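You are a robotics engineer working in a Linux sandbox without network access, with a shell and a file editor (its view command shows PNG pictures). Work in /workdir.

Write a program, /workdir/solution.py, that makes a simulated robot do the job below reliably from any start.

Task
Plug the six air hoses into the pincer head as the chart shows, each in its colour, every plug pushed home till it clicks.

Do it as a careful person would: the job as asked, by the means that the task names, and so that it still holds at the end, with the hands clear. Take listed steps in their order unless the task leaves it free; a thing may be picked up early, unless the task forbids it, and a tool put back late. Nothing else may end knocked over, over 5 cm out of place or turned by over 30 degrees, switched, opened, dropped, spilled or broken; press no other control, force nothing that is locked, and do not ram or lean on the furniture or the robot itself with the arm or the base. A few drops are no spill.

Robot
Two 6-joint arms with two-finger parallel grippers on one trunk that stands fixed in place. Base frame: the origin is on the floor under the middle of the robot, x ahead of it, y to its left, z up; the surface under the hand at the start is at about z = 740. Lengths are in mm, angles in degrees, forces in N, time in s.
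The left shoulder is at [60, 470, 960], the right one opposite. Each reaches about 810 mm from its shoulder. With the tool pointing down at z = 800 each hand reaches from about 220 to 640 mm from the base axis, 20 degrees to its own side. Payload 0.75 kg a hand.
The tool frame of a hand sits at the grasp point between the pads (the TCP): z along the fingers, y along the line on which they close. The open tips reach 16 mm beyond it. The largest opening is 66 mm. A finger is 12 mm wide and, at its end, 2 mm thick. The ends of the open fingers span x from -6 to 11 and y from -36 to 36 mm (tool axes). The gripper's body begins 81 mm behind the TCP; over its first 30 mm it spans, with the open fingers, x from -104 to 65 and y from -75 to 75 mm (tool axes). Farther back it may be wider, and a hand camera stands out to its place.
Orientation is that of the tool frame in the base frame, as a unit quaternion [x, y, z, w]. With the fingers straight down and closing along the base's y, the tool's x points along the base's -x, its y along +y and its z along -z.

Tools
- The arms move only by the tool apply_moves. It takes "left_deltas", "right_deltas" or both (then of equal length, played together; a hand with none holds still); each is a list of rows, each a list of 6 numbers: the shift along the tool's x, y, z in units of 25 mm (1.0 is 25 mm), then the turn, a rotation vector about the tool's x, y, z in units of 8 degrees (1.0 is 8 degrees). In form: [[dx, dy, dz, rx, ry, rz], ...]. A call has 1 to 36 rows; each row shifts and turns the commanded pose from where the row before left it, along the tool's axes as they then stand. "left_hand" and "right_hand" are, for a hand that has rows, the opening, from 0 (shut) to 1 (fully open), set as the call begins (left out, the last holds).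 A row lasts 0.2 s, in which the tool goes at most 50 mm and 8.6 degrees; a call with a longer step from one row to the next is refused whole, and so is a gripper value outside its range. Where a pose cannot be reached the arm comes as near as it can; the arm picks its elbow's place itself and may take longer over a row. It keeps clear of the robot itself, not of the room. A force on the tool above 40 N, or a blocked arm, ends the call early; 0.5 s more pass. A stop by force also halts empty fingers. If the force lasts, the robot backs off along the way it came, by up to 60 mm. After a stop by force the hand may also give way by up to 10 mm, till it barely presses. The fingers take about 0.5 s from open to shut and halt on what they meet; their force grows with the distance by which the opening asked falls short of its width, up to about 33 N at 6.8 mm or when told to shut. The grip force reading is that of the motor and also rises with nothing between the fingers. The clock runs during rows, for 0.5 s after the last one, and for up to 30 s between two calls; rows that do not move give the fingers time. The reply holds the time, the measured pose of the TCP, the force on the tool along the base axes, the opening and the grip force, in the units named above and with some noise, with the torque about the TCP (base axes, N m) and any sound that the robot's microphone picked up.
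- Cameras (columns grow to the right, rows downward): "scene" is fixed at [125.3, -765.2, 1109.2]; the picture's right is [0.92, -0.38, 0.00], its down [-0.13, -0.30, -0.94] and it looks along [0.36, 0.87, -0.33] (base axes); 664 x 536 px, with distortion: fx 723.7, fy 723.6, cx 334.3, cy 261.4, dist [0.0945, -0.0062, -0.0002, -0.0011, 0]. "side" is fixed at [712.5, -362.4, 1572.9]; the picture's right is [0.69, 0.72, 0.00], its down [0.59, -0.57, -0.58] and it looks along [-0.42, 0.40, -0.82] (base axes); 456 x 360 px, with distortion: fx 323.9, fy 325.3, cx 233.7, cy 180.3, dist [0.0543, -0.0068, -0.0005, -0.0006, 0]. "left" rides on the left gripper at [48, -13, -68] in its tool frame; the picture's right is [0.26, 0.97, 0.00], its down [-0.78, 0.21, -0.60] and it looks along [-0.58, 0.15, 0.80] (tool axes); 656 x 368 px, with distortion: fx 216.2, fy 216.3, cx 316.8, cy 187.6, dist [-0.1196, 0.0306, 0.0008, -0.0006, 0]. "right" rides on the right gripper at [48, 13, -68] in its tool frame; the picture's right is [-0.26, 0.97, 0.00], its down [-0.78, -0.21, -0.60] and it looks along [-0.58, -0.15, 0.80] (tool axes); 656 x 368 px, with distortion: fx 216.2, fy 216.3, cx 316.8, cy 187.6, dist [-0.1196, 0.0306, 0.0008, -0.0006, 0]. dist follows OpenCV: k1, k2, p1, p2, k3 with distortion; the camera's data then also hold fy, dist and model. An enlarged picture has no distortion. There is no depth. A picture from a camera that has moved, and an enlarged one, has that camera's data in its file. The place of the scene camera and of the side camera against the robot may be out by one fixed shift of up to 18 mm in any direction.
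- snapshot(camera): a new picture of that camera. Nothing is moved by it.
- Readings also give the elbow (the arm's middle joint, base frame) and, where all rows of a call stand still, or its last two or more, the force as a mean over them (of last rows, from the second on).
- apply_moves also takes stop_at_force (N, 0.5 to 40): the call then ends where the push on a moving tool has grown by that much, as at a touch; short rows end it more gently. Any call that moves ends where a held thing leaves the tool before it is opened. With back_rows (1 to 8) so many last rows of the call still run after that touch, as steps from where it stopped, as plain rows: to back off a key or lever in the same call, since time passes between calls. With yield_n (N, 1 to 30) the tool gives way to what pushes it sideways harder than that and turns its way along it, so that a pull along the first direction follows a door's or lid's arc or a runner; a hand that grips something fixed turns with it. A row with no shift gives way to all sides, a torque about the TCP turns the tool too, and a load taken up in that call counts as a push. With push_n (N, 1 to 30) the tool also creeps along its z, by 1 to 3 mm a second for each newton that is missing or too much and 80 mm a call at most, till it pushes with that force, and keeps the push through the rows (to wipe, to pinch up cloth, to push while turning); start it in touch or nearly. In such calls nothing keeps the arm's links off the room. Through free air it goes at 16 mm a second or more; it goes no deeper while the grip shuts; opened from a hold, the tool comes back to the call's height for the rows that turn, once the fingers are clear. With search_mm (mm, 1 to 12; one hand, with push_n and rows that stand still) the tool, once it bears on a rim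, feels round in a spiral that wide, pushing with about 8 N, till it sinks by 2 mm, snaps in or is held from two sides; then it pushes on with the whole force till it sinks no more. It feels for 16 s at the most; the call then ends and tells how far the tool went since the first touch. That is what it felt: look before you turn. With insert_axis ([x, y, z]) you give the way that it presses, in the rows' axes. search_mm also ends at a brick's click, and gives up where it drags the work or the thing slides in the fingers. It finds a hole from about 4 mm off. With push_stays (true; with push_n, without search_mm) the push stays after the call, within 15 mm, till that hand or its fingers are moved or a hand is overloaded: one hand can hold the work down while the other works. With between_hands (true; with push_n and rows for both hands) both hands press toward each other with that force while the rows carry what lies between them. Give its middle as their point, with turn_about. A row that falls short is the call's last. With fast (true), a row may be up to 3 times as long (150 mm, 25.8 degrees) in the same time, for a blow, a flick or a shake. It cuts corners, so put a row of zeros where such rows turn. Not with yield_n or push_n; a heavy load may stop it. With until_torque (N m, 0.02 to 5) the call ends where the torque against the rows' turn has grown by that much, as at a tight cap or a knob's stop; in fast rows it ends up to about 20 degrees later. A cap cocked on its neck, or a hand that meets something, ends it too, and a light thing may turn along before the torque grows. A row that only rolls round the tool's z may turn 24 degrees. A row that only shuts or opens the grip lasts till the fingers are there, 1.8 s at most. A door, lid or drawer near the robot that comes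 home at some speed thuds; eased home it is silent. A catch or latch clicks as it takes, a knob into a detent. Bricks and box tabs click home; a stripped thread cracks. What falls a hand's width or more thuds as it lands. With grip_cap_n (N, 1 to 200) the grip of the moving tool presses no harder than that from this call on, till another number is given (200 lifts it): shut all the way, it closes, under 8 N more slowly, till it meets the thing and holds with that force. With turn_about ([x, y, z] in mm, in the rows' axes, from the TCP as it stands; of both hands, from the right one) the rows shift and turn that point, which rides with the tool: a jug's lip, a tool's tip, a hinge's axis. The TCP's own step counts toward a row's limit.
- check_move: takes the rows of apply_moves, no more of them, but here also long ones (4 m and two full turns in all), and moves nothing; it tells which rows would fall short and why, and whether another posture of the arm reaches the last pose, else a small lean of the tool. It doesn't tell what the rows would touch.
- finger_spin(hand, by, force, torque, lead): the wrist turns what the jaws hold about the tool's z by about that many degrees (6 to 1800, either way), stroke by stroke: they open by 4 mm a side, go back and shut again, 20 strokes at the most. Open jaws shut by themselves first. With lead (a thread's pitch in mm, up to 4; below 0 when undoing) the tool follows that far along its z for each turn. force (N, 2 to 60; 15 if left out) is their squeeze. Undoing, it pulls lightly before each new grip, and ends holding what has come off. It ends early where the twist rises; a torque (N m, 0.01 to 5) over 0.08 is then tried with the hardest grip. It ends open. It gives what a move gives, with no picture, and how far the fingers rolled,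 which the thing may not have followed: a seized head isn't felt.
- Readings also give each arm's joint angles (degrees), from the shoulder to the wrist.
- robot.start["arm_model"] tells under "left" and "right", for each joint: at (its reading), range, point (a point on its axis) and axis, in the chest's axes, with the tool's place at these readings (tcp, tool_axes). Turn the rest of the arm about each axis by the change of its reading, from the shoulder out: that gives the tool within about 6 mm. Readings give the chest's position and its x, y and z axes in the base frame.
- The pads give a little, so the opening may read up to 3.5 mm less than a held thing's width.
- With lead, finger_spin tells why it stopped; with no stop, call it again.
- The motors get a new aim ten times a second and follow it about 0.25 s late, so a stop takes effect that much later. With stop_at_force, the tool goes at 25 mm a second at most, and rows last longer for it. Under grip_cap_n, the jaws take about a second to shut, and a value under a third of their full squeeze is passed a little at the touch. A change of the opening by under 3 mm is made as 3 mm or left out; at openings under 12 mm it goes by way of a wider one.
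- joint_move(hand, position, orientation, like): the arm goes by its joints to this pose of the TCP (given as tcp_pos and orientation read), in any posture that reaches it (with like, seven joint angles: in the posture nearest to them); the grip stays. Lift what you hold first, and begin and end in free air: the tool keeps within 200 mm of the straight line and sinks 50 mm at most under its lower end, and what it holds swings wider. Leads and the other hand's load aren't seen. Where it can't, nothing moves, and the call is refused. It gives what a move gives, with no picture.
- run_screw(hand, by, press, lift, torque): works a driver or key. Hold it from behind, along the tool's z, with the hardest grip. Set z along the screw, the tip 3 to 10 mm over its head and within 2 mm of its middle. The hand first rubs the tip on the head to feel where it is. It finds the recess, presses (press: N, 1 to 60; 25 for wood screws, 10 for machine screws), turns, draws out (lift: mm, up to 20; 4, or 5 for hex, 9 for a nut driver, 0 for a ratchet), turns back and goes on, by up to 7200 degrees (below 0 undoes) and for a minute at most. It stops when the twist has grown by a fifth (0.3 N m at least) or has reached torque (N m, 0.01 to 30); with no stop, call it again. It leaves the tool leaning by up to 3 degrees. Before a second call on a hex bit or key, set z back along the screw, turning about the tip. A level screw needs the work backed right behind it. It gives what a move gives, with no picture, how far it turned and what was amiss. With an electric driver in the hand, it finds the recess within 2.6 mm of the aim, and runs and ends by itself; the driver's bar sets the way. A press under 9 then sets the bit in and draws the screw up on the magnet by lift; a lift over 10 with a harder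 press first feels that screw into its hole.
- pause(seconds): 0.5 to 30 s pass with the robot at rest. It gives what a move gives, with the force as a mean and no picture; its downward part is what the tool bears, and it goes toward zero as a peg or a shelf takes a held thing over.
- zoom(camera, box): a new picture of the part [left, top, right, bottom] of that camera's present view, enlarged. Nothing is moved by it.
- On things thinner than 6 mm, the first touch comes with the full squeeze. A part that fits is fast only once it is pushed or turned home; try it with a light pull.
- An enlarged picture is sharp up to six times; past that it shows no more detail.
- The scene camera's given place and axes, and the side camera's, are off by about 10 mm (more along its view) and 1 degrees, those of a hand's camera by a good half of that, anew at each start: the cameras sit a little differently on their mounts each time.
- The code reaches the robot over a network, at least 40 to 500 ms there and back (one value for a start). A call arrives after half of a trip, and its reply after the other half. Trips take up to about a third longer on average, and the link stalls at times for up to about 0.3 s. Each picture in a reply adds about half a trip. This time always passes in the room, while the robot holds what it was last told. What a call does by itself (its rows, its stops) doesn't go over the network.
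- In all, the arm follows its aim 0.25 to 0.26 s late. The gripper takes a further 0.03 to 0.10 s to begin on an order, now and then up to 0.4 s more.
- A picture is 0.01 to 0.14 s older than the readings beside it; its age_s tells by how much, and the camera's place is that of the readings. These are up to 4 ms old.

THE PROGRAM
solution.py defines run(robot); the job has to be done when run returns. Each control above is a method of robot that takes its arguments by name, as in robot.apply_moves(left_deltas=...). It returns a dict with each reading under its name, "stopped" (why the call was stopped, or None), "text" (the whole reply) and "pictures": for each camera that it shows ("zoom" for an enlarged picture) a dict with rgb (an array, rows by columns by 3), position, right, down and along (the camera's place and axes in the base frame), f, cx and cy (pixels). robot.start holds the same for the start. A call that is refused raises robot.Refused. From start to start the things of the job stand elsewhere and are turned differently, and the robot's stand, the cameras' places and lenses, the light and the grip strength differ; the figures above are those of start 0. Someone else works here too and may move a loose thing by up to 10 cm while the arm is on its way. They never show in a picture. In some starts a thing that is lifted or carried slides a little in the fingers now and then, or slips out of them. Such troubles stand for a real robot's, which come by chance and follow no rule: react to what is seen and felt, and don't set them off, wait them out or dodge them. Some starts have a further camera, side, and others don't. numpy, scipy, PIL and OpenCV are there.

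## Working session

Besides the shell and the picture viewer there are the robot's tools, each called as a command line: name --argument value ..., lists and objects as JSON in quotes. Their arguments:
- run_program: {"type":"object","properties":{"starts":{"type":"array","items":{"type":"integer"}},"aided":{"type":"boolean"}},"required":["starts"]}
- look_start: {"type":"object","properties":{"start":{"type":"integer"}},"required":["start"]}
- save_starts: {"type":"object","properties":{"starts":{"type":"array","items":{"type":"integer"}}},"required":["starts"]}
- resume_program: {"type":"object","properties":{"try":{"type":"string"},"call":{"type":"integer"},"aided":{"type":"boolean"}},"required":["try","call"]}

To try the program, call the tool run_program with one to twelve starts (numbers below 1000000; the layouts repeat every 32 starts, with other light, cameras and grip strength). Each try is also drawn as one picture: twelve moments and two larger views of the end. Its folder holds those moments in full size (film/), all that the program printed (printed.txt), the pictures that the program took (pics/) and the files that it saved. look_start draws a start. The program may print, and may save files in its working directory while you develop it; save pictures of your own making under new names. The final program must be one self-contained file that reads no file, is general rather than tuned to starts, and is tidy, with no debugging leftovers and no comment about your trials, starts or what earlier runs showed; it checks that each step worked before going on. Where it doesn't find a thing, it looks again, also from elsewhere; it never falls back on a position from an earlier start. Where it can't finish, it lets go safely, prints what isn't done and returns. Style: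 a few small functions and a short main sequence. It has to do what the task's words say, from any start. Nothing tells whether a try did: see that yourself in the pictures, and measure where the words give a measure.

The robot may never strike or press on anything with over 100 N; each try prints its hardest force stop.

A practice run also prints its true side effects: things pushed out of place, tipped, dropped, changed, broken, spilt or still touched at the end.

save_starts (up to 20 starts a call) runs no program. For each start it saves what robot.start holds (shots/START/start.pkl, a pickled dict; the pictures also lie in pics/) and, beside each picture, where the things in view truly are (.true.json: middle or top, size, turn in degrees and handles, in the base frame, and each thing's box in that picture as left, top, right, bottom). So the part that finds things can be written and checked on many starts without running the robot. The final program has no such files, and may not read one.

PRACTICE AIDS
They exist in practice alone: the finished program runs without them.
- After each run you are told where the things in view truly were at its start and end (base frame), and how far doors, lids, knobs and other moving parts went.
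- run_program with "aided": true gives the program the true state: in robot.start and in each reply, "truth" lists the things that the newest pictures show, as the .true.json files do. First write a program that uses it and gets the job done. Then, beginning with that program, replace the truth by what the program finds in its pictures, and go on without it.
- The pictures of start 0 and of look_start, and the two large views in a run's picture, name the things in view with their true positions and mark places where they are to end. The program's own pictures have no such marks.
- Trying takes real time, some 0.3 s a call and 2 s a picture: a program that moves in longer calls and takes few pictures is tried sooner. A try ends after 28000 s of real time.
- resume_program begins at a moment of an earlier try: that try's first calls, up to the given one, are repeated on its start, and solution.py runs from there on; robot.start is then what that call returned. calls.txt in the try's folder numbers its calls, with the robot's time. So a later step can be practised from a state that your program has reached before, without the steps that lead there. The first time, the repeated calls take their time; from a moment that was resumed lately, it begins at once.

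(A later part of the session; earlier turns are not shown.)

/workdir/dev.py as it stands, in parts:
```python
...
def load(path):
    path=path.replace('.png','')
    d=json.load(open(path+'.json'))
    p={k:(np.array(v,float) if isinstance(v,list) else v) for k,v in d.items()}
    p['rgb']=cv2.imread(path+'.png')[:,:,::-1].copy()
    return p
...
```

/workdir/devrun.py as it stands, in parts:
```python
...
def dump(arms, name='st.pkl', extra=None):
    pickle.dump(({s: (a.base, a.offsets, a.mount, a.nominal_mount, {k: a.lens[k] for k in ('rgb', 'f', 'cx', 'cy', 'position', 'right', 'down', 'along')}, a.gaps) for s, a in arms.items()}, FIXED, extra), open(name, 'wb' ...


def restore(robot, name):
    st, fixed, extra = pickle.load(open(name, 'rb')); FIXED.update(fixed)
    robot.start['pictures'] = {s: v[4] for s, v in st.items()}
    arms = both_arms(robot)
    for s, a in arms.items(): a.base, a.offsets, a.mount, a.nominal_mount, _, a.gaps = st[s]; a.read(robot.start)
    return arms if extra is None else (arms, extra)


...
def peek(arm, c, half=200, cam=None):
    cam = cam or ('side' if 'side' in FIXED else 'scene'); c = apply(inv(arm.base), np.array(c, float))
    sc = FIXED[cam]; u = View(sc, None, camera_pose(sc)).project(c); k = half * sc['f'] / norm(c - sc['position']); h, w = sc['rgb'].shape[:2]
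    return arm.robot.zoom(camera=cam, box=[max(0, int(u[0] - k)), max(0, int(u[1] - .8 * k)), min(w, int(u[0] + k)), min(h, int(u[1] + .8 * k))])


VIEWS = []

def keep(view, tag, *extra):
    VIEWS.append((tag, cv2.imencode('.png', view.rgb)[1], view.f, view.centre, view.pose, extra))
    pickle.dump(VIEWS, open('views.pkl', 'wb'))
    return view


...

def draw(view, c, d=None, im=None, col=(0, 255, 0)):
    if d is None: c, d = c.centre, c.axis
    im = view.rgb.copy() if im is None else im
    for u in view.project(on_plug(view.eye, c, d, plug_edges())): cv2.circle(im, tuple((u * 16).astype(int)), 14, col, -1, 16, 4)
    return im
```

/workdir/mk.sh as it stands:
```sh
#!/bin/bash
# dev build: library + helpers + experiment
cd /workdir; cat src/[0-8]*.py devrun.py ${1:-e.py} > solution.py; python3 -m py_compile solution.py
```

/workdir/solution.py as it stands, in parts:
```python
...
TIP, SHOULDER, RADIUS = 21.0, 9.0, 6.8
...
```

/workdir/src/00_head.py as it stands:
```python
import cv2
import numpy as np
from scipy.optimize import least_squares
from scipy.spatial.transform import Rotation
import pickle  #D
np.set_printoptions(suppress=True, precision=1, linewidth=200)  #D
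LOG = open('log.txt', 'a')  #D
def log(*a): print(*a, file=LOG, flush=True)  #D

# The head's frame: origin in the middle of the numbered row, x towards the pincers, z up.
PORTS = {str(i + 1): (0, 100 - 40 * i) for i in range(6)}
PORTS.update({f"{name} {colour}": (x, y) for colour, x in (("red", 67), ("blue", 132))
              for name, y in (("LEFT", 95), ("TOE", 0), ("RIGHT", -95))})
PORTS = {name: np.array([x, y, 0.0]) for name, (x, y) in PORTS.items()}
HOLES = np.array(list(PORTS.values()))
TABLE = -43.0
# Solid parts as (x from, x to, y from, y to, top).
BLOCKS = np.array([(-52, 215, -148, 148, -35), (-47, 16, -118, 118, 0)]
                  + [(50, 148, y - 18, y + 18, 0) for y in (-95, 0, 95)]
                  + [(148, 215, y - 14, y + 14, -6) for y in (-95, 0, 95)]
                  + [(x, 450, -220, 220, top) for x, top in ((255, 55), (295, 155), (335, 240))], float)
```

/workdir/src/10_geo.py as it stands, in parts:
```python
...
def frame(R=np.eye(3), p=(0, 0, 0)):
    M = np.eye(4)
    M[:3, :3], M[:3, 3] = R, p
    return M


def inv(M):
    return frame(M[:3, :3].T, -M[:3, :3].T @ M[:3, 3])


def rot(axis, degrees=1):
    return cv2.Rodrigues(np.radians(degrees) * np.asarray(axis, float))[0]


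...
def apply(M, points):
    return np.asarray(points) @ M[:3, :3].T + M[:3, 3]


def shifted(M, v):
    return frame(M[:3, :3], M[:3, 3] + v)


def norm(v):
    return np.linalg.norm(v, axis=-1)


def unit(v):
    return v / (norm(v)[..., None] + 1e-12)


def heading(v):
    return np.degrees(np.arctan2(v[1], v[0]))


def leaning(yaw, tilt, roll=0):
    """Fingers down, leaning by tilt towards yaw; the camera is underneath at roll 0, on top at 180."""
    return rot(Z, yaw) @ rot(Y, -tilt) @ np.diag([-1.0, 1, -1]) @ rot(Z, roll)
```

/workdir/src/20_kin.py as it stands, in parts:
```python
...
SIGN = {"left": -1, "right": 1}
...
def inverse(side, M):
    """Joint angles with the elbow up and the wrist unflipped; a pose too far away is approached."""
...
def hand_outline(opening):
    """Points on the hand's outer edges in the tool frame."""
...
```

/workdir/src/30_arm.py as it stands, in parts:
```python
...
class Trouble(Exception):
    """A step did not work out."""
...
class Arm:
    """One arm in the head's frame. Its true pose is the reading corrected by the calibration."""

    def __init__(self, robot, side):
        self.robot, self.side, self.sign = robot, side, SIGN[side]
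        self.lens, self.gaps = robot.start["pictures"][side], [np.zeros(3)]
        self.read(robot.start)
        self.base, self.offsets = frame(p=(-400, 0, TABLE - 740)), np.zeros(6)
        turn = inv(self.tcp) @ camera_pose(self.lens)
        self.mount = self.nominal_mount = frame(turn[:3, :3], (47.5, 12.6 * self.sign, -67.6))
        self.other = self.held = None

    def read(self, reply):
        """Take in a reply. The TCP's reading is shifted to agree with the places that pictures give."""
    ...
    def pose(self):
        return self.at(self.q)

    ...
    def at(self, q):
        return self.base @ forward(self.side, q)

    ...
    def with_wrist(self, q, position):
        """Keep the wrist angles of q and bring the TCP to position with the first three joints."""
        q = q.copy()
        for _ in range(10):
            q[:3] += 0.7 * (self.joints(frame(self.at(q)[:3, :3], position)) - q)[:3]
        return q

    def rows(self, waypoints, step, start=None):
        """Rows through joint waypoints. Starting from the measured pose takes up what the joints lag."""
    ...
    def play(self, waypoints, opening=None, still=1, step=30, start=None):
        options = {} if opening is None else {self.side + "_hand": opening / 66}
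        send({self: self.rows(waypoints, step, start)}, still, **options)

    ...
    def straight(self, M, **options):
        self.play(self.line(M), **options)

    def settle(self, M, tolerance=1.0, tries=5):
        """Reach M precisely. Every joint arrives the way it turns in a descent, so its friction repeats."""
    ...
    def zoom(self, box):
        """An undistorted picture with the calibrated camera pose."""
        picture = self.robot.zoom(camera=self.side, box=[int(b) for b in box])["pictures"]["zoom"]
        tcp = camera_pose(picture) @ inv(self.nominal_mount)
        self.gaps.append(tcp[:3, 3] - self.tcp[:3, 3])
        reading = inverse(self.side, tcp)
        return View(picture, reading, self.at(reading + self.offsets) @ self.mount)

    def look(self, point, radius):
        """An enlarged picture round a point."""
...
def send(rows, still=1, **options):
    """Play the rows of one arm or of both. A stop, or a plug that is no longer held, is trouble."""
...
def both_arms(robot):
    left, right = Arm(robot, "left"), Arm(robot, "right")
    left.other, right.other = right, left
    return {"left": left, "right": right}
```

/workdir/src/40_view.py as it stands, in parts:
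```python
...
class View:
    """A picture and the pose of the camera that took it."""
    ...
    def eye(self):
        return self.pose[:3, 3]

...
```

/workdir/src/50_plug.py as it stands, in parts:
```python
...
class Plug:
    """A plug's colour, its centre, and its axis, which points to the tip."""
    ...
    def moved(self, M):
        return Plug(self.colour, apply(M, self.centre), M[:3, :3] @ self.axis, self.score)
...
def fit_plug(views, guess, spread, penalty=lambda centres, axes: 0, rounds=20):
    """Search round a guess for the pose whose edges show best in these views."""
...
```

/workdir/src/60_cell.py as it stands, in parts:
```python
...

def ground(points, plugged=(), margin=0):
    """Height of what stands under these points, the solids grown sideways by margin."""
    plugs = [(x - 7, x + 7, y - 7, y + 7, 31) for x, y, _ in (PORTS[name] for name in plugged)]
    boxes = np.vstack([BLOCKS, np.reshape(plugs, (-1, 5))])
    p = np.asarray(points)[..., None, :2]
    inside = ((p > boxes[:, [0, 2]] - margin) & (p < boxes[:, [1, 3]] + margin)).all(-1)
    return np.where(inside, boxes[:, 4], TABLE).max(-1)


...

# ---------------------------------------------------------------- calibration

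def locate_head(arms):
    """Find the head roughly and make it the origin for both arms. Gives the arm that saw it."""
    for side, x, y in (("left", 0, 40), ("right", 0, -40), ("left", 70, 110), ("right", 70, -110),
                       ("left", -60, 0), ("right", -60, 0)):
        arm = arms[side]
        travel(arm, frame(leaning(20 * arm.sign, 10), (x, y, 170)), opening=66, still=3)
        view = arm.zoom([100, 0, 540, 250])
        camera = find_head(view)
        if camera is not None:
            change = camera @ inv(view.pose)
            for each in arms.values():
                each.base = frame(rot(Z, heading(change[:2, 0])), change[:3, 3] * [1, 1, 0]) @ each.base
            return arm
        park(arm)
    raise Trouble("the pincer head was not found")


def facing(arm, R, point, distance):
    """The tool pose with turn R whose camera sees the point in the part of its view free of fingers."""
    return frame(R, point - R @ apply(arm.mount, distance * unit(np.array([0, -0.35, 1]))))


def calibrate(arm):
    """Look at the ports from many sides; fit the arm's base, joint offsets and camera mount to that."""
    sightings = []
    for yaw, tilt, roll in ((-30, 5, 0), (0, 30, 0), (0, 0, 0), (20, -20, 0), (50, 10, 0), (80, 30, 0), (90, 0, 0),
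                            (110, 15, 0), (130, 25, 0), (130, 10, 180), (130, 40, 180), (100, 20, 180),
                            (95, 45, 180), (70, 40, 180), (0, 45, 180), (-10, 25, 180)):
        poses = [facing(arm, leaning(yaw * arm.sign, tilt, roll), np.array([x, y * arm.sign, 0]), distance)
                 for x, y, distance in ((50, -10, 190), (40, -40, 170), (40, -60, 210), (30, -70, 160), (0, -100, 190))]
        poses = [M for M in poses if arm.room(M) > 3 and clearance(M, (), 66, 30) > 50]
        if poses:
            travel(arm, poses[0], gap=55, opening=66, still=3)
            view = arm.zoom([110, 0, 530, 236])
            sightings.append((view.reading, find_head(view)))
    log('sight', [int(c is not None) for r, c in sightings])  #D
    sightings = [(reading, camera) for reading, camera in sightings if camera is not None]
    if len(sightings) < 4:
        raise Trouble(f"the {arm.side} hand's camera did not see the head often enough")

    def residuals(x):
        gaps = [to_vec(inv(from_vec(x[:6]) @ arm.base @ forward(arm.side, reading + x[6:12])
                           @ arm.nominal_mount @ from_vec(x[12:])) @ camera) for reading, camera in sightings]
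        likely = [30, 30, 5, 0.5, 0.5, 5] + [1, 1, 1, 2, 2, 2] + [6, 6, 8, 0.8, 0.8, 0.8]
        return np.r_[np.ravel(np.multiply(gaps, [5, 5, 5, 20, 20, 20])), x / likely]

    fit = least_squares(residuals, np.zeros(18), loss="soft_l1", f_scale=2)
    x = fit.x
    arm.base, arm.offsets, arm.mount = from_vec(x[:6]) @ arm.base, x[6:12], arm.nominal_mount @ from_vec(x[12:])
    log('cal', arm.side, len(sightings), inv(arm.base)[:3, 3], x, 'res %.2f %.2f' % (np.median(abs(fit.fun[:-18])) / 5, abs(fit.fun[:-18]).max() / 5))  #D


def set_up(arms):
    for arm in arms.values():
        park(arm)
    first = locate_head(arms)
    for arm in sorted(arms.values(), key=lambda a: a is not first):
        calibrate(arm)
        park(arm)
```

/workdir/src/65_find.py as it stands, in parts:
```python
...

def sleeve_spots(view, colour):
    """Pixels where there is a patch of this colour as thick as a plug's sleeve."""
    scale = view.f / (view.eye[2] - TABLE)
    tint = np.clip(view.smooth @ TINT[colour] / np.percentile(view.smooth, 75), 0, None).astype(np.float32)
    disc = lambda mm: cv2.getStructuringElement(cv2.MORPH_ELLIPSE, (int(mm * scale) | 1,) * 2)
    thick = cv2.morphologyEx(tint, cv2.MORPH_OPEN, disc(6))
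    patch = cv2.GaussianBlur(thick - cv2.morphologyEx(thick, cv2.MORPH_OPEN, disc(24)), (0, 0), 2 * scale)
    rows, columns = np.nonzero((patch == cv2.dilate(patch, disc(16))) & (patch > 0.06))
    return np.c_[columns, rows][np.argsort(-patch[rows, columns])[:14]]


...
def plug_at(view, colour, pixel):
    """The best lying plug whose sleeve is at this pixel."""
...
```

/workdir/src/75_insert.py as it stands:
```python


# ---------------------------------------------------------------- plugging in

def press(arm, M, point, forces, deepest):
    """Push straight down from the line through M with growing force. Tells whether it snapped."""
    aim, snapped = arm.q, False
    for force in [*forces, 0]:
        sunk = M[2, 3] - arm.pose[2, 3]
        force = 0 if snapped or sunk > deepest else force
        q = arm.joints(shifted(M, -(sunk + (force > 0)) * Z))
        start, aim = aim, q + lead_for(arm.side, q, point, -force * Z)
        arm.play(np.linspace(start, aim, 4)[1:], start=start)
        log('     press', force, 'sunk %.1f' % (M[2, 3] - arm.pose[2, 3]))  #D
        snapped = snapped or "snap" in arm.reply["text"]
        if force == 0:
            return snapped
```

View /workdir/v/a.png

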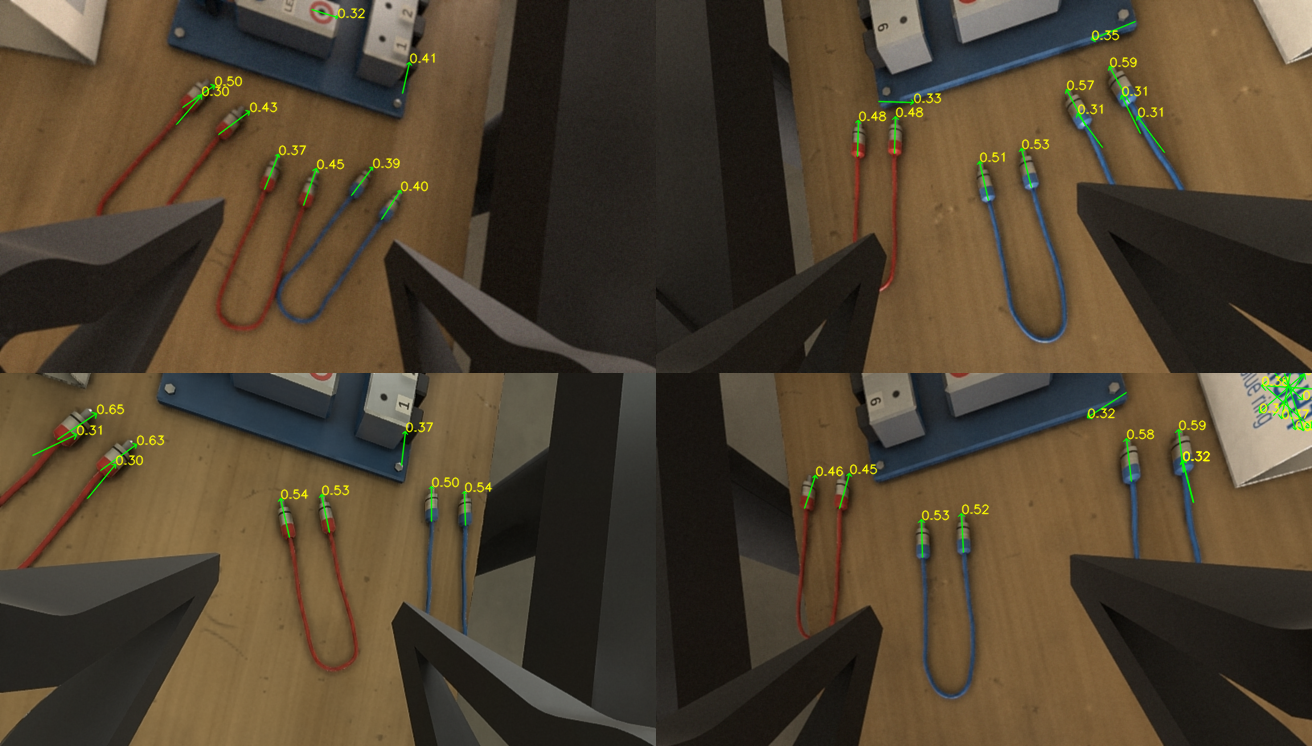

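```bash
cd /workdir; sed -n '/^def run/,$p' runs/025_start6/solution.py; cat runs/025_start6/log.txt | tail -62 | cut -c1-170; grep cal runs/021_start6/log.txt
```

```text
def run(robot):
    arms = restore(robot, '/workdir/runs/021_start6/st.pkl'); arm = arms['left']; eye = arms['right']
    BLOCKS[-1, 0] = 290
    travel(arm, frame(leaning(-90, 42, 180), (50, 360, 150)), still=3)
    v = arm.zoom([90, 0, 566, 268])
    P = [plug_at(v, 'red', u) for u in sleeve_spots(v, 'red')]; P = [p for p in P if p.score > .35]; log(P)
    p = min(P, key=lambda p: norm(p.centre[:2] - [130, 215]))
    held = pick(arm, p, (42, 0, 180), ())
    dump(arms, 'st2.pkl', (held.centre, held.axis))
    travel(eye, frame(leaning(60, 65, 0), (-40, -60, 160)), opening=66, still=3)
    def shot(tag):
        keep(eye.zoom([110, 0, 530, 236]), tag); peek(arm, [60, 200, 80], 280)
    shot('0')
    for z in (120, 220, 330):
        travel(arm, frame(leaning(-90, 42, 180), (100, 260, z)), still=3); shot(str(z))
    travel(arm, upright(held, -90, np.array([60, 260, 330.])), still=3); shot('up')
    travel(arm, upright(held, -90, np.array([60, 220, 220.])), still=3); shot('up')
    hole = PORTS['TOE red']
    travel(arm, upright(held, -90, hole + 25 * Z), gap=12, still=2); shot('port')
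    travel(eye, facing(eye, leaning(15, 42, 0), hole + 10 * Z, 160), opening=66, still=3)
    tip = lambda: apply(arm.pose, held.at(TIP)) - hole
    def both(tag):
        log('TRY', tag, tip(), arm.force, arm.torque, arm.width, 'axis', np.degrees(arm.pose[:2, :3] @ held.axis))
        keep(arm.look(apply(arm.pose, held.at(8)), 40), tag + 'o', arm.pose, held.centre, held.axis); keep(eye.look(hole + 10 * Z, 40), tag + 'e', arm.pose, held.centre, held.axis)
    arm.settle(upright(held, -90, hole + 3 * Z), 0.8, 4); both('a')
    M = upright(held, -90, hole)
    arm.straight(shifted(M, -3 * Z), step=2); both('b')
    press(arm, M, held.at(TIP), (3, 6, 9, 12), 7); both('c')
    depth = -tip()[2]
    arm.play([], opening=22, still=3)
    corner = np.array([9, 0, 16.3]); R = M[:3, :3]
    N = frame(R, hole + (42 - depth + 4) * Z + 2 * unit(R[:, 2] * [1, 1, 0]) - R @ corner)
    arm.settle(N, 1, 3); arm.play([], opening=0, still=5); both('d')
    log('snap', press(arm, N, corner, (5, 10, 15, 20, 25, 30, 35), 16)); both('f')
    arm.play([], opening=26, still=3); arm.straight(shifted(arm.pose, -70 * R[:, 2])); both('g'); park(arm)
    travel(eye, frame(leaning(60, 65, 0), (-40, -60, 160)), opening=66, still=3); shot('end')
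    travel(eye, frame(leaning(20, 50, 0), (0, -100, 160)), opening=66, still=3); shot('end')
   l 213.5 p [141.8 230.  -28.4] e [ 0.8 -0.7 -0.2] F [-4.2  2.5  3.8] q [20 53 76 48 65 58] w 12.4 
expect [ 8.   1.  16.8] [23.6  0.9 30.8]
held [ 8.3 -0.2 17.2] tip [24.2  0.4 31. ] ang 41.1 1.5 [np.float64(0.4), np.float64(0.41), np.float64(0.41)]
   l 217.2 p [141.8 229.4  11.2] e [ -0.   -0.6 -10.3] F [ 7.1 -2.2 -4.1] q [20 48 77 46 68 62] w 12.4 
held [ 8.3 -0.1 17.8] tip [24.5  0.1 31.1] ang 39.4 0.6 [np.float64(0.39), np.float64(0.4), np.float64(0.41)]
travel 29 lift 0.0 0.0 0.0
   r 225.8 p [-35.4 -65.9 157.6] e [ 4.6 -5.9 -2.4] F [-1.9 -4.5  0.8] q [  54    1  140  169   25 -173] w 65.9 
travel 6 lift 0.0 0.0 0.0
   l 229.9 p [ 96.9 256.4 123.4] e [-3.1 -3.6  3.4] F [ 5.8 -2.5 -2. ] q [ 19  19 105  52  54  77] w 12.4 
travel 5 lift 0.0 0.0 0.0
   l 233.9 p [ 97.3 261.1 214.4] e [-2.7  1.1 -5.6] F [-0.3 -0.4 -3.8] q [19 11 97 44 64 92] w 12.4 
travel 6 lift 0.0 0.0 0.0
   l 238.1 p [100.8 262.6 329.7] e [ 0.8  2.6 -0.3] F [ 0.8 -0.6 -2.9] q [ 19   8  79  40  80 106] w 12.4 
travel 32 lift 0.0 0.0 0.0
   l 247.5 p [ 60.6 268.1 374.6] e [ 0.3 -0.4  5.9] F [ 4.4 -1.7  1.4] q [ 17   0  86  49  80 -76] w 12.4 
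travel 6 lift 0.0 0.0 0.0
   l 251.7 p [ 62.  230.4 265.9] e [1.7 1.9 7.2] F [ 1.4 -0.2  2.4] q [ 22   4 102  53  63 -89] w 12.4 
travel 14 lift 0.0 0.0 0.0
   l 257.3 p [66.5  9.7 58.7] e [-0.9  1.2 -4.9] F [-5.1  5.8  1.9] q [ 46  44  79  66  37 -93] w 12.4 
travel 47 lift 0.0 0.0 0.0
   r 270.9 p [ 8.  -7.8 82.8] e [3.1 5.  5.7] F [0.9 1.2 2.2] q [ 68  26 105 -62  37 100] w 65.9 
   l 273.2 p [71.   4.8 48.2] e [ 3.7 -3.7  6.6] F [ 2.7 -1.3  2.8] q [ 46  46  78  70  35 -97] w 12.4 
   l 275.6 p [66.8  8.9 41.8] e [-0.5  0.4  0.2] F [ 0.  -1.5  1.4] q [ 46  46  79  70  35 -97] w 12.4 
TRY a [-0.6  0.4  3.2] [ 0.  -1.5  1.4] [ 0.   0.1 -0. ] 12.4 axis [-0.2  0. ]
   l 279.1 p [67.4  9.  36.2] e [0.  0.5 0.5] F [-2.5  3.8  4.7] q [ 46  47  79  70  35 -97] w 12.4 
TRY b [-0.1  0.6 -2.5] [-2.5  3.8  4.7] [0.1 0.  0. ] 12.4 axis [-0.3  0.2]
   l 282.3 p [67.1  9.  34.3] e [ 1.3 -1.7  5.6] F [-4.   3.9  7.4] q [ 46  47  79  71  35 -99] w 12.4 
     press 3 sunk 4.3
   l 284.0 p [67.5  8.8 32.1] e [ 3.2 -4.2 11.6] F [-4.2  5.1 10.8] q [ 46  47  79  71  35 -99] w 12.4 
     press 6 sunk 6.5
   l 285.8 p [67.5  8.5 31.2] e [ 4.8 -6.9 19.3] F [-1.2  2.2 14. ] q [ 46  47  79  71  35 -99] w 12.4 
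     press 9 sunk 7.5
   l 287.5 p [67.7  8.4 31.1] e [ 0.4 -0.1 -0.1] F [-3.4  4.7  5.7] q [ 46  47  79  71  35 -99] w 12.4 
     press 0 sunk 7.5
TRY c [ 0.3 -0.1 -7.5] [-3.4  4.7  5.7] [0.1 0.  0.1] 12.4 axis [-0.1 -0. ]
   l 291.4 p [66.7  8.4 31.2] e [-1.  -0.   0.1] F [-1.2  1.3  0.7] q [ 46  47  79  71  36 -99] w 22.3 
   l 294.0 p [67.8  3.4 55.1] e [ 0.7 -1.4 -0.6] F [ 1.2 -0.5  1.6] q [ 46  45  78  67  35 -94] w 22.3 
   l 296.3 p [66.5  5.6 54.4] e [-0.7  0.7 -1.3] F [-0.5  2.1  2.2] q [ 46  45  78  66  37 -93] w 22.3 
   l 298.7 p [68.3  4.9 57.4] e [ 1.2 -0.   1.6] F [ 1.4 -2.1  2.5] q [ 46  45  78  68  36 -94] w 22.3 
   l 300.9 p [68.3  5.3 56.4] e [-0.   0.4 -1. ] F [ 1.2 -0.4  2.3] q [ 46  45  79  67  36 -94] w 2.1 
TRY d [ 1.2 -3.4 17.8] [ 1.2 -0.4  2.3] [-0.   0.  -0.1] 2.1 axis [ 0.3 -0.2]
   l 304.0 p [67.2  5.8 55.1] e [ 2.6 -2.6 10.6] F [ 0.3 -0.7  8.3] q [ 46  45  79  67  36 -94] w 2.1 
     press 5 sunk 0.7
   l 305.8 p [66.3  5.7 53.4] e [ 4.3 -6.5 21. ] F [-0.7  1.7 12.7] q [ 46  45  79  67  36 -94] w 2.1 
     press 10 sunk 2.4
   l 307.5 p [65.6  5.8 51.9] e [  6.4 -10.3  31.8] F [-2.1  3.2 18.2] q [ 46  45  79  67  36 -94] w 2.1 
     press 15 sunk 3.9
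   l 309.3 p [65.7  6.2 49. ] e [  9.4 -14.   40.9] F [-0.1 -1.  19.8] q [ 46  45  79  66  36 -94] w 2.1  heard: snap
     press 20 sunk 6.8
   l 311.0 p [65.9  4.1 50.5] e [-1.3 -0.8  1.6] F [-1.   3.1  6.4] q [ 46  45  78  68  36 -95] w 2.1 
     press 0 sunk 5.2
snap True
TRY f [-1.6 -4.5 11.9] [-1.   3.1  6.4] [ 0.  -0.1 -0. ] 2.1 axis [-0.3 -0.2]
   l 314.9 p [65.7  3.7 51.5] e [-0.2 -0.4  1. ] F [-0.7  0.3  0.3] q [ 46  45  78  69  36 -95] w 26.2 
   l 316.9 p [60.9 55.5 80.9] e [ -5.3  -2.3 -15.1] F [ 5.4 -5.5 -4. ] q [ 42  36  89  68  39 -97] w 26.2 
TRY g [-7.2 47.5 42.1] [ 5.4 -5.5 -4. ] [-0.   0.   0.1] 26.2 axis [-1.1  0.8]
travel 20 lift 0.0 0.0 0.0
   l 323.7 p [-42.8 474.  219.2] e [-0.5  0.4  3. ] F [ 4.2 -1.4  1.4] q [ 11 -21 123   1  78 -10] w 26.2 
travel 47 lift 0.0 0.0 0.0
   r 335.9 p [-40.1 -60.9 153.7] e [-0.1 -0.9 -6.3] F [ 4.1  3.6 -2.6] q [  54    2  140  168   26 -171] w 65.9 
travel 47 lift 0.0 0.0 0.0
   r 349.6 p [ -0.6 -99.6 163.6] e [-0.6  0.4  3.6] F [2.  2.6 0.9] q [ 64   2 127 -75  33 103] w 65.9 
cal left 15 [340.3 -53.7 783.7] [ 9.7  5.8 -0.7 -0.   0.1  1.2 -0.2 -0.2 -0.2  1.2 -0.9 -1.3  1.6 -1.4 -7.7  0.2 -0.2  0.1] res 0.08 0.82
cal right 16 [337.5 -46.6 778.7] [12.5 -1.4  4.3  0.3 -0.1  0.5 -0.2  0.1  0.3  1.8 -1.3 -0.7 -2.3 -1.2  8.2 -0.3 -0.1 -0.2] res 0.12 0.63
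```

```bash
cd /workdir; python3 - <<'E'
s=open('src/00_head.py').read()
s=s.replace("# The head's frame:",'''# The chart, middle hoses first: that way the hands seldom have to reach over finished ones.
CHART = [("3", "TOE red"), ("5", "TOE blue"), ("2", "LEFT red"), ("4", "RIGHT red"),
         ("1", "LEFT blue"), ("6", "RIGHT blue")]

# The head's frame:''')
open('src/00_head.py','w').write(s)

s=open('src/30_arm.py').read()
s=s.replace('''    def __init__(self, robot, side):
        self.robot, self.side, self.sign = robot, side, SIGN[side]''','''    def __init__(self, robot, side, plugged):
        self.robot, self.side, self.sign, self.plugged = robot, side, SIGN[side], plugged''')
s=s.replace('''    left, right = Arm(robot, "left"), Arm(robot, "right")''','''    plugged = []
    left, right = Arm(robot, "left", plugged), Arm(robot, "right", plugged)''')
open('src/30_arm.py','w').write(s)

s=open('src/60_cell.py').read()
a=s.index('def ground'); b=s.index('# ---------------------------------------------------------------- calibration')
s=s[:a]+'''def ground(points, plugged=(), margin=0, loops=0):
    """Height of what stands under these points: the solids grown sideways by margin, plugs raised by loops."""
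    plugs = [(x - 7, x + 7, y - 7, y + 7, 31 + loops) for x, y, _ in (PORTS[name] for name in plugged)]
    boxes = np.vstack([BLOCKS, np.reshape(plugs, (-1, 5))])
    p = np.asarray(points)[..., None, :2]
    inside = ((p > boxes[:, [0, 2]] - margin) & (p < boxes[:, [1, 3]] + margin)).all(-1)
    return np.where(inside, boxes[:, 4], TABLE).max(-1)


def clearance(M, opening, *surroundings):
    """Height of the hand above the things under it."""
    points = apply(M, hand_outline(opening))
    return (points[:, 2] - ground(points, *surroundings)).min()


def route(arm, M, n, gap):
    """Joint waypoints to M: the TCP on a straight line, raised where the hand needs it."""
    joints, line = np.linspace(arm.q, arm.joints(M), n), np.linspace(arm.pose[:3, 3], M[:3, 3], n)
    lack = [gap - clearance(arm.at(arm.with_wrist(q, p)), arm.width, arm.plugged, 20, 50) for q, p in zip(joints, line)]
    steps = abs(np.arange(n) - np.arange(n)[:, None])
    lift = np.clip((lack - 15.0 * np.maximum(steps - 1, 0)).max(1), 0, None)
    if lift.max() > 0: log('route', arm.side, n, 'lift', lift.max().round(), lift[0].round(), lift[-1].round())  #D
    return [arm.with_wrist(q, p + up * Z) for q, p, up in zip(joints, line, lift)] + [joints[-1]]


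def travel(goals, gap=25, opening=None, still=1):
    """Take one arm or both through free air to their goals."""
    n = 2 + int(max(max(norm((M - arm.pose)[:3, 3]) / 25, abs(arm.joints(M) - arm.q).max() / 5.5) for arm, M in goals.items()))
    options = {} if opening is None else {arm.side + "_hand": opening / 66 for arm in goals}
    send({arm: arm.rows(route(arm, M, n, gap), 30) for arm, M in goals.items()}, still, **options)


def park(*arms):
    travel({arm: arm.base @ frame(leaning(20 * arm.sign, 0), (300, -420 * arm.sign, 1000)) for arm in arms}, gap=60)


'''+s[b:]
s=s.replace("travel(arm, frame(leaning(20 * arm.sign, 10), (x, y, 170)), opening=66, still=3)","travel({arm: frame(leaning(20 * arm.sign, 10), (x, y, 170))}, opening=66, still=3)")
s=s.replace("clearance(M, (), 66, 30) > 50","clearance(M, 66, (), 30) > 50").replace("travel(arm, poses[0], gap=55","travel({arm: poses[0]}, gap=55")
s=s.replace('''    for arm in arms.values():
        park(arm)
    first''','''    park(*arms.values())
    first''')
s=s.replace('''def facing(arm, R, point, distance):
    """The tool pose with turn R whose camera sees the point in the part of its view free of fingers."""
    return frame(R, point - R @ apply(arm.mount, distance * unit(np.array([0, -0.35, 1]))))''','''def facing(arm, R, point, distance, up=0.35):
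    """The tool pose with turn R whose camera sees the point above the fingers."""
    return frame(R, point - R @ apply(arm.mount, distance * unit(np.array([0, -up, 1]))))''')
open('src/60_cell.py','w').write(s)

s=open('src/65_find.py').read()
s=s.replace('''def sleeve_spots(view, colour):
    """Pixels where there is a patch of this colour as thick as a plug's sleeve."""
    scale = view.f / (view.eye[2] - TABLE)''','''def sleeve_spots(view, colour, distance):
    """Pixels where there is a patch of this colour as thick as a plug's sleeve."""
    scale = view.f / distance''')
s+='''

def survey(arm, colour):
    """The plugs of this colour that lie on the arm's side of the head."""
    poses = [frame(leaning(90 * arm.sign, 42, 180), (x, -360 * arm.sign, 150)) for x in (50, 20, -10, -40)]
    travel({arm: max(poses, key=lambda M: min(arm.room(M), 4))}, opening=66, still=3)
    view = arm.zoom([90, 0, 566, 268])
    plugs = [plug_at(view, colour, pixel) for pixel in sleeve_spots(view, colour, view.eye[2] - TABLE)]
    keep(view, 'survey', plugs)  #D
    return [plug for plug in plugs if plug.score > 0.3 and ground(plug.centre, (), 5) == TABLE], view


def hanging_plug(views, colour, near):
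    """The best plug that hangs near this point, from two views, or None."""
    rays = [unit(view.rays(sleeve_spots(view, colour, norm(view.eye - near)))) for view in views]
    plugs = []
    for a in rays[0]:
        for b in rays[1]:
            along = np.linalg.lstsq(np.c_[a, -b], views[1].eye - views[0].eye, rcond=None)[0]
            ends = np.array([views[0].eye + along[0] * a, views[1].eye + along[1] * b])
            guess = Plug(colour, ends.mean(0) - 13.5 * Z, -Z)
            if norm(ends[0] - ends[1]) < 7 and norm(guess.centre - near) < 80:
                plugs.append(fit_plug(views, guess, (2, 0.12)))
    log('hanging', near, plugs)  #D
    return max((plug for plug in plugs if plug.score > 0.3), key=lambda plug: plug.score, default=None)
'''
open('src/65_find.py','w').write(s)
E
cat > src/70_pick.py <<'E'


# ---------------------------------------------------------------- taking a hose

FINGER_END, GRIP_AT, OPENING = np.array([4.0, 0, 16.3]), -4.0, 24
GOOD_GRIP = Plug(None, np.array([9.5, 0, 14]), unit(np.array([0.743, 0, 0.669])))


def grasp_pose(plug, lean, bank, roll):
    """The tool leans by lean towards the plug's tip and is banked about the plug's axis."""
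    pitch = np.degrees(np.arcsin(plug.axis[2]))
    R = rot(plug.axis, bank) @ leaning(heading(plug.axis), lean + pitch, roll)
    down = unit(R[:, 2] - (R[:, 2] @ plug.axis) * plug.axis)
    depth = RADIUS - 0.3 - 5 * abs(np.sin(np.radians(lean))) - (OPENING / 2 + 2) * abs(np.sin(np.radians(bank)))
    return frame(R, plug.at(GRIP_AT) + depth * down - R @ FINGER_END)


def best_grasp(arm, plug):
    """The cost and the style of the best way for this arm to take a lying plug."""
    options = [(np.inf, None)]
    for lean in (42, 36):
        for bank in (0, -8, 8, -16, 16, -25, 25):
            M = grasp_pose(plug, lean, bank, 180)
            if min(arm.room(M), arm.room(shifted(M, 30 * Z))) > 3 and clearance(M, OPENING, arm.plugged, 4) > -2:
                options.append((abs(lean - 42) + abs(bank), (lean, bank, 180)))
    return min(options, key=lambda option: option[0])


def shut_on(arm, plug):
    """Shut the fingers and make sure that the plug is between them."""
    arm.play([], opening=0, still=6)
    if not 10 < arm.width < 14.5:
        arm.play([], opening=OPENING, still=3)
        raise Trouble("the fingers missed the plug")
    arm.held = plug.moved(inv(arm.pose))
    log('shut', arm.held.centre, arm.held.axis * 10)  #D


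def pick(arm, plug, style, far_view):
    """Check a lying plug from close by and take it."""
    travel({arm: shifted(grasp_pose(plug, *style), 30 * Z)}, gap=15, opening=OPENING, still=3)
    view = arm.look(plug.centre, 50)
    near = fit_plug([view], plug, (3, 0.1), resting)
    both = fit_plug([view, far_view], near, (1, 0.05))
    log('near', plug, near, both); keep(view, 'near', near)  #D
    if near.score < 0.35:
        raise Trouble("the plug is not where it was seen")
    M = grasp_pose(near, *style)
    arm.settle(shifted(M, 16 * Z), 1.3)
    arm.straight(M, step=5)
    shut_on(arm, near)


def holding(held, yaw, tip, axis=-Z):
    """The tool pose, leaning towards yaw, that gives the held plug this axis and puts its tip at this point."""
    R = leaning(yaw, 90 - heading(held.axis[[0, 2]]))
    R = rot(np.degrees(np.cross(R @ held.axis, axis))) @ R
    return frame(R, tip - R @ held.at(TIP))


def hang(arm):
    """Lift the hose by the held plug and let its other end hang between the arms. Gives that place."""
    spot = apply(arm.base, (350, 0, 0)) * [1, 1, 0] + 170 * Z
    R = leaning(85 * arm.sign, 80, 180)
    M = frame(R, spot + 335 * Z + 55 * (R @ arm.held.axis) * [1, 1, 0] - R @ arm.held.centre)
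    arm.straight(shifted(arm.pose, 60 * Z), step=15)
    travel({arm: shifted(M, -260 * arm.sign * Y)})
    peek(arm, M[:3, 3] - 260 * arm.sign * Y - 250 * Z, 420)  #D
    travel({arm: M})
    return spot


def catch(arm, spot):
    """Take the plug that hangs from the other hand."""
    views = []
    for yaw in (45, 85):
        travel({arm: facing(arm, leaning(yaw * arm.sign, 48), spot, 200)}, opening=66, still=3)
        if not views:
            arm.robot.pause(seconds=10)
        views.append(arm.look(spot, 100))
        keep(views[-1], 'hang', spot)  #D
    plug = hanging_plug(views, arm.other.held.colour, spot)
    if plug is None:
        raise Trouble("the hose's free end was not seen")
    M = holding(GOOD_GRIP, 75 * arm.sign, plug.at(TIP), plug.axis)
    travel({arm: M @ frame(p=-45 * Z)}, opening=32)
    arm.settle(M @ frame(p=-28 * Z), 1.5)
    keep(arm.look(plug.centre, 50), 'air', plug)  #D
    arm.straight(M, step=6)
    shut_on(arm, plug)
    keep(arm.look(plug.centre, 50), 'air', plug)  #D
    travel({arm.other: holding(arm.other.held, -70 * arm.sign, plug.at(TIP) + [-20, 130 * arm.sign, 20])})
    peek(arm, plug.centre, 300)  #D


def take_hose(arms, colour, side):
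    """Get both plugs of a loose hose of this colour into the two hands."""
    arm = arms[side]
    plugs, view = survey(arm, colour)
    options = sorted(((*best_grasp(arm, plug), plug) for plug in plugs), key=lambda o: o[0] - 60 * o[2].score)
    log('options', *options)  #D
    _, style, plug = options[0]
    pick(arm, plug, style, view)
    catch(arm.other, hang(arm))
E
python3 - <<'E'
s=open('/workdir/src/75_insert.py').read()
a=s.index('def press')
s=s[:a]+'''HOVER, FINGER_CORNER = 115, np.array([9, 0, 16.3])


def best_yaw(arm, port):
    """The cost and the direction of the best way for this arm to lean over a port."""
    options = [(np.inf, None)]
    for yaw in np.arange(0, 121, 10) * arm.sign:
        M = holding(arm.held, yaw, PORTS[port] - 8 * Z)
        room = min(arm.room(shifted(M, z * Z)) for z in (0, 30, HOVER))
        if room > 2:
            points = apply(M, hand_outline(OPENING))
            crowding = sum(np.exp(-norm((points - PORTS[name] - 35 * Z) * [1, 1, 0.7]).min() / 25) for name in arm.plugged)
            options.append((100 * crowding + 60 / room + abs(abs(yaw) - 70) / 10, yaw))
    return min(options, key=lambda option: option[0])


def watching(arm, point, yaw):
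    """A pose from which this arm sees a point that the other one leans over at this yaw."""
    R = leaning(arm.sign * max(60, 125 - abs(yaw)), 48)
    return max((facing(arm, R, point, distance, 0.6) for distance in (200, 230, 260)), key=lambda M: min(arm.room(M), 3))


def measure(arm):
    """Find with both cameras how the plug sits in the fingers."""
    plug, tool = arm.plug, arm.pose
    views = [eye.look(plug.centre, 46) for eye in (arm, arm.other)]
    between_pads = lambda centres, axes: (apply(inv(tool), centres)[:, 1] / 8) ** 2 + (axes @ tool[:3, 1] / 0.3) ** 2
    fits = [fit_plug(views, plug, spread, between_pads) for spread in ((1, 0.03), (2.5, 0.1), (4, 0.2))]
    arm.held = max(fits, key=lambda fit: fit.score).moved(inv(tool))
    log('held', arm.held.centre, 'tip', arm.held.at(TIP), 'ang %.1f %.1f' % (heading(arm.held.axis[[0, 2]]), np.degrees(arm.held.axis[1])), [round(float(f.score), 2) for f in fits])  #D
    for v in views: keep(v, 'held', arm.plug)  #D


'''+s[a:]+'''

def start_plug(arm, port, yaw):
    """Bring the held plug over its port and push it in as far as it goes easily. Gives the depth."""
    hole = PORTS[port]
    M = holding(arm.held, yaw, hole + HOVER * Z)
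    travel({arm: M, arm.other: watching(arm.other, hole + (HOVER + TIP) * Z, yaw)}, still=3)
    measure(arm)
    M = holding(arm.held, yaw, hole)
    arm.straight(shifted(M, 16 * Z), step=15)
    arm.settle(shifted(M, 3 * Z), 0.8)
    v = keep(arm.look(hole + 15 * Z, 46), 'above', arm.plug, hole); log('above', port, arm.plug.at(TIP) - hole)  #D
    arm.straight(shifted(M, -3 * Z), step=2)
    press(arm, M, arm.held.at(TIP), (3, 6, 9, 12), 7)
    log('started', arm.plug.at(TIP) - hole)  #D
    return -arm.plug.at(TIP)[2]


def push_home(arm, port, depth):
    """Shut the fingers round the hose behind the plug and push on the plug's back till it snaps."""
    R, arm.held = arm.pose[:3, :3], None
    arm.play([], opening=22, still=3)
    M = frame(R, PORTS[port] + (2 * TIP - depth + 4) * Z + 2 * unit(R[:, 2] * [1, 1, 0]) - R @ FINGER_CORNER)
    arm.settle(M, 1, 3)
    arm.play([], opening=0, still=5)
    snapped = press(arm, M, FINGER_CORNER, (5, 10, 15, 20, 25, 30, 35), 16)
    arm.play([], opening=26, still=3)
    arm.straight(shifted(arm.pose, -60 * R[:, 2] + 30 * Z))
    keep(arm.look(PORTS[port] + 15 * Z, 80), 'done', port)  #D
    return snapped


def plug_in(arms, ports):
    """Put the two held plugs into these two ports."""
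    plans = [[(*best_yaw(arm, port), arm, port) for arm, port in zip(arms.values(), order)] for order in (ports, ports[::-1])]
    log('plans', [[(round(float(c)), y, a.side, p) for c, y, a, p in plan] for plan in plans])  #D
    for _, yaw, arm, port in sorted(min(plans, key=lambda plan: plan[0][0] + plan[1][0]), key=lambda step: -step[0]):
        depth = start_plug(arm, port, yaw)
        if depth < 4:
            raise Trouble("the plug did not enter its port")
        log('SNAP', port, push_home(arm, port, depth))  #D
        arm.plugged.append(port)
'''
open('/workdir/src/75_insert.py','w').write(s)
E
cat > e.py <<'E'


def run(robot):
    arms = restore(robot, '/workdir/runs/021_start6/st.pkl')
    for ports, side in zip(CHART[:2], ('left', 'right')):
        take_hose(arms, ports[1].split()[1], side)
        plug_in(arms, ports)
        park(*arms.values())
        peek(arms['left'], [50, 0, 20], 300)
E
./mk.sh; python3 - <<'E'
from lib import *
for s,side in ((-1,'left'),):
  for yaw in (60,75,85,100):
    for tilt in (70,80,85):
        print(yaw,tilt,[inverse(side,frame(leaning(s*yaw,tilt,180),(350,y,1283))).round() for y in (0,260)])
E
```

```text
60 70 [array([ 57.,   4.,  67.,   4.,  39., 176.]), array([ 14., -27.,  98.,  52.,  60., 127.])]
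60 80 [array([ 57.,   0.,  79.,   7.,  21., 173.]), array([ 12., -30., 107.,  67.,  53., 115.])]
60 85 [array([ 57.,  -1.,  83.,  12.,  13., 168.]), array([ 11., -31., 111.,  75.,  51., 107.])]
75 70 [array([ 50.,   6.,  64.,  33.,  46., 147.]), array([  7., -19.,  92.,  64.,  77., 114.])]
75 80 [array([ 50.,   3.,  76.,  50.,  33., 130.]), array([  5., -22., 101.,  76.,  73., 105.])]
75 85 [array([ 49.,   2.,  80.,  64.,  29., 117.]), array([  4., -22., 105.,  82.,  72., 100.])]
85 70 [array([ 46.,  10.,  59.,  46.,  56., 135.]), array([  5., -14.,  87.,  68.,  87., 109.])]
85 80 [array([ 45.,   7.,  71.,  62.,  46., 119.]), array([  3., -15.,  95.,  79.,  84., 101.])]
85 85 [array([ 45.,   6.,  75.,  72.,  42., 109.]), array([  2., -16.,  99.,  84.,  83.,  97.])]
100 70 [array([ 41.,  20.,  44.,  57.,  73., 127.]), array([  4.,  -4.,  77.,  72., 101., 104.])]
100 80 [array([ 40.,  16.,  58.,  70.,  65., 114.]), array([ 3., -6., 86., 81., 99., 99.])]
100 85 [array([ 40.,  14.,  63.,  77.,  62., 107.]), array([ 2., -6., 89., 86., 98., 96.])]
```

resume_program --try "021_start6" --call 73 --aided true

```text
start 6: the program crashed; ended at 202 s after 2 calls; force stops 0; side effects: none; picture: runs/027_start6/film.png
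truly, at the start (base frame, mm): blue air hose middle [341.0, 289.0, 743.0]; blue hose plug middle [280.0, 208.0, 747.0], turned -25.0 degrees; blue hose plug middle [320.0, 190.0, 747.0], turned -24.0 degrees; red air hose middle [413.0, 308.0, 743.0]; red hose plug middle [376.0, 214.0, 747.0], turned -8.0 degrees; red hose plug middle [420.0, 207.0, 747.0], turned 172.0 degrees; red air hose middle [531.0, 245.0, 743.0]; red hose plug middle [472.0, 164.0, 747.0], turned -23.0 degrees; red hose plug middle [512.0, 146.0, 747.0], turned 156.0 degrees; red air hose middle [255.0, -331.0, 743.0]; red hose plug middle [254.0, -230.0, 747.0], turned 166.0 degrees; red hose plug middle [298.0, -239.0, 747.0], turned 167.0 degrees; blue air hose middle [409.0, -411.0, 743.0]; blue hose plug middle [382.0, -314.0, 747.0], turned 172.0 degrees; blue hose plug middle [426.0, -311.0, 747.0], turned 3.0 degrees; blue air hose middle [527.0, -355.0, 743.0]
truly, at the end (base frame, mm): blue air hose middle [341.0, 289.0, 743.0]; blue hose plug middle [280.0, 208.0, 747.0], turned -25.0 degrees; blue hose plug middle [320.0, 190.0, 747.0], turned -24.0 degrees; red air hose middle [413.0, 308.0, 743.0]; red hose plug middle [376.0, 214.0, 747.0], turned -8.0 degrees; red hose plug middle [420.0, 207.0, 747.0], turned 172.0 degrees; red air hose middle [531.0, 245.0, 743.0]; red hose plug middle [472.0, 164.0, 747.0], turned -23.0 degrees; red hose plug middle [512.0, 146.0, 747.0], turned 156.0 degrees; red air hose middle [255.0, -331.0, 743.0]; red hose plug middle [254.0, -230.0, 747.0], turned 166.0 degrees; red hose plug middle [298.0, -239.0, 747.0], turned 167.0 degrees; blue air hose middle [409.0, -411.0, 743.0]; blue hose plug middle [382.0, -314.0, 747.0], turned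 172.0 degrees; blue hose plug middle [426.0, -311.0, 747.0], turned 3.0 degrees; blue air hose middle [527.0, -355.0, 743.0]
Traceback (most recent call last):
  File "solution.py", line 848, in run
    take_hose(arms, ports[1].split()[1], side)
    ~~~~~~~~~^^^^^^^^^^^^^^^^^^^^^^^^^^^^^^^^^
  File "solution.py", line 696, in take_hose
    plugs, view = survey(arm, colour)
                  ~~~~~~^^^^^^^^^^^^^
  File "solution.py", line 581, in survey
    keep(view, 'survey', plugs)  #D
    ~~~~^^^^^^^^^^^^^^^^^^^^^^^
  File "solution.py", line 827, in keep
    pickle.dump(VIEWS, open('views.pkl', 'wb'))
    ~~~~~~~~~~~^^^^^^^^^^^^^^^^^^^^^^^^^^^^^^^^
_pickle.PicklingError: Can't pickle <class '<run_path>.Plug'>: import of module '<run_path>' failed
```

```bash
cd /workdir; python3 - <<'E'
s=open('devrun.py').read()
a=s.index('VIEWS = []'); b=s.index('def draw')
s=s[:a]+'''def plain(x):
    if isinstance(x, Plug): return dict(colour=x.colour, centre=x.centre, axis=x.axis, score=x.score)
    return [plain(y) for y in x] if isinstance(x, (list, tuple)) else x


def unplain(x):
    if isinstance(x, dict): return Plug(**x)
    return [unplain(y) for y in x] if isinstance(x, (list, tuple)) else x


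def keep(view, tag, *extra):
    with open('views.pks', 'ab') as f: pickle.dump((tag, cv2.imencode('.jpg', view.rgb[:, :, ::-1], [1, 97, cv2.IMWRITE_JPEG_SAMPLING_FACTOR, cv2.IMWRITE_JPEG_SAMPLING_FACTOR_444])[1], view.f, view.centre, view.pose, plain(extra)), f)
    return view


def views(path):
    out = []
    if path.endswith('pkl'):
        return [(tag, View(dict(rgb=cv2.imdecode(png, 1), f=f, cx=c[0], cy=c[1]), None, pose), extra) for tag, png, f, c, pose, extra in pickle.load(open(path, 'rb'))]
    with open(glob.glob('/workdir/runs/' + path + '*/views.pks')[0], 'rb') as file:
        while file.peek(1):
            tag, png, f, c, pose, extra = pickle.load(file)
            out.append((tag, View(dict(rgb=cv2.imdecode(png, 1)[:, :, ::-1].copy(), f=f, cx=c[0], cy=c[1]), None, pose), unplain(extra)))
    return out


'''+s[b:]
open('devrun.py','w').write(s)
E
./mk.sh
```

```text
(no output)
```

resume_program --try "021_start6" --call 73 --aided true

```text
start 6: the program ran to its end; ended at 596 s after 163 calls; force stops 0; side effects: none; picture: runs/028_start6/film.png
truly, at the start (base frame, mm): blue air hose middle [341.0, 289.0, 743.0]; blue hose plug middle [280.0, 208.0, 747.0], turned -25.0 degrees; blue hose plug middle [320.0, 190.0, 747.0], turned -24.0 degrees; red air hose middle [413.0, 308.0, 743.0]; red hose plug middle [376.0, 214.0, 747.0], turned -8.0 degrees; red hose plug middle [420.0, 207.0, 747.0], turned 172.0 degrees; red air hose middle [531.0, 245.0, 743.0]; red hose plug middle [472.0, 164.0, 747.0], turned -23.0 degrees; red hose plug middle [512.0, 146.0, 747.0], turned 156.0 degrees; red air hose middle [255.0, -331.0, 743.0]; red hose plug middle [254.0, -230.0, 747.0], turned 166.0 degrees; red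 hose plug middle [298.0, -239.0, 747.0], turned 167.0 degrees; blue air hose middle [409.0, -411.0, 743.0]; blue hose plug middle [382.0, -314.0, 747.0], turned 172.0 degrees; blue hose plug middle [426.0, -311.0, 747.0], turned 3.0 degrees; blue air hose middle [527.0, -355.0, 743.0]
truly, at the end (base frame, mm): blue air hose middle [341.0, 289.0, 743.0]; blue hose plug middle [280.0, 208.0, 747.0], turned -25.0 degrees; blue hose plug middle [320.0, 190.0, 747.0], turned -24.0 degrees; red air hose middle [412.0, 308.0, 743.0]; red hose plug middle [376.0, 214.0, 747.0], turned -9.0 degrees; red hose plug middle [420.0, 207.0, 747.0], turned 174.0 degrees; red air hose middle [392.0, -21.0, 799.0]; red hose plug middle [338.0, -30.0, 791.0], turned 78.0 degrees; red hose plug middle [405.0, -50.0, 791.0], turned 105.0 degrees; red air hose middle [255.0, -331.0, 743.0]; red hose plug middle [254.0, -230.0, 747.0], turned 166.0 degrees; red hose plug middle [298.0, -239.0, 747.0], turned 167.0 degrees; blue air hose middle [409.0, -411.0, 743.0]; blue hose plug middle [382.0, -314.0, 747.0], turned 172.0 degrees; blue hose plug middle [426.0, -311.0, 747.0], turned 3.0 degrees; blue air hose middle [400.0, -53.0, 874.0]
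```

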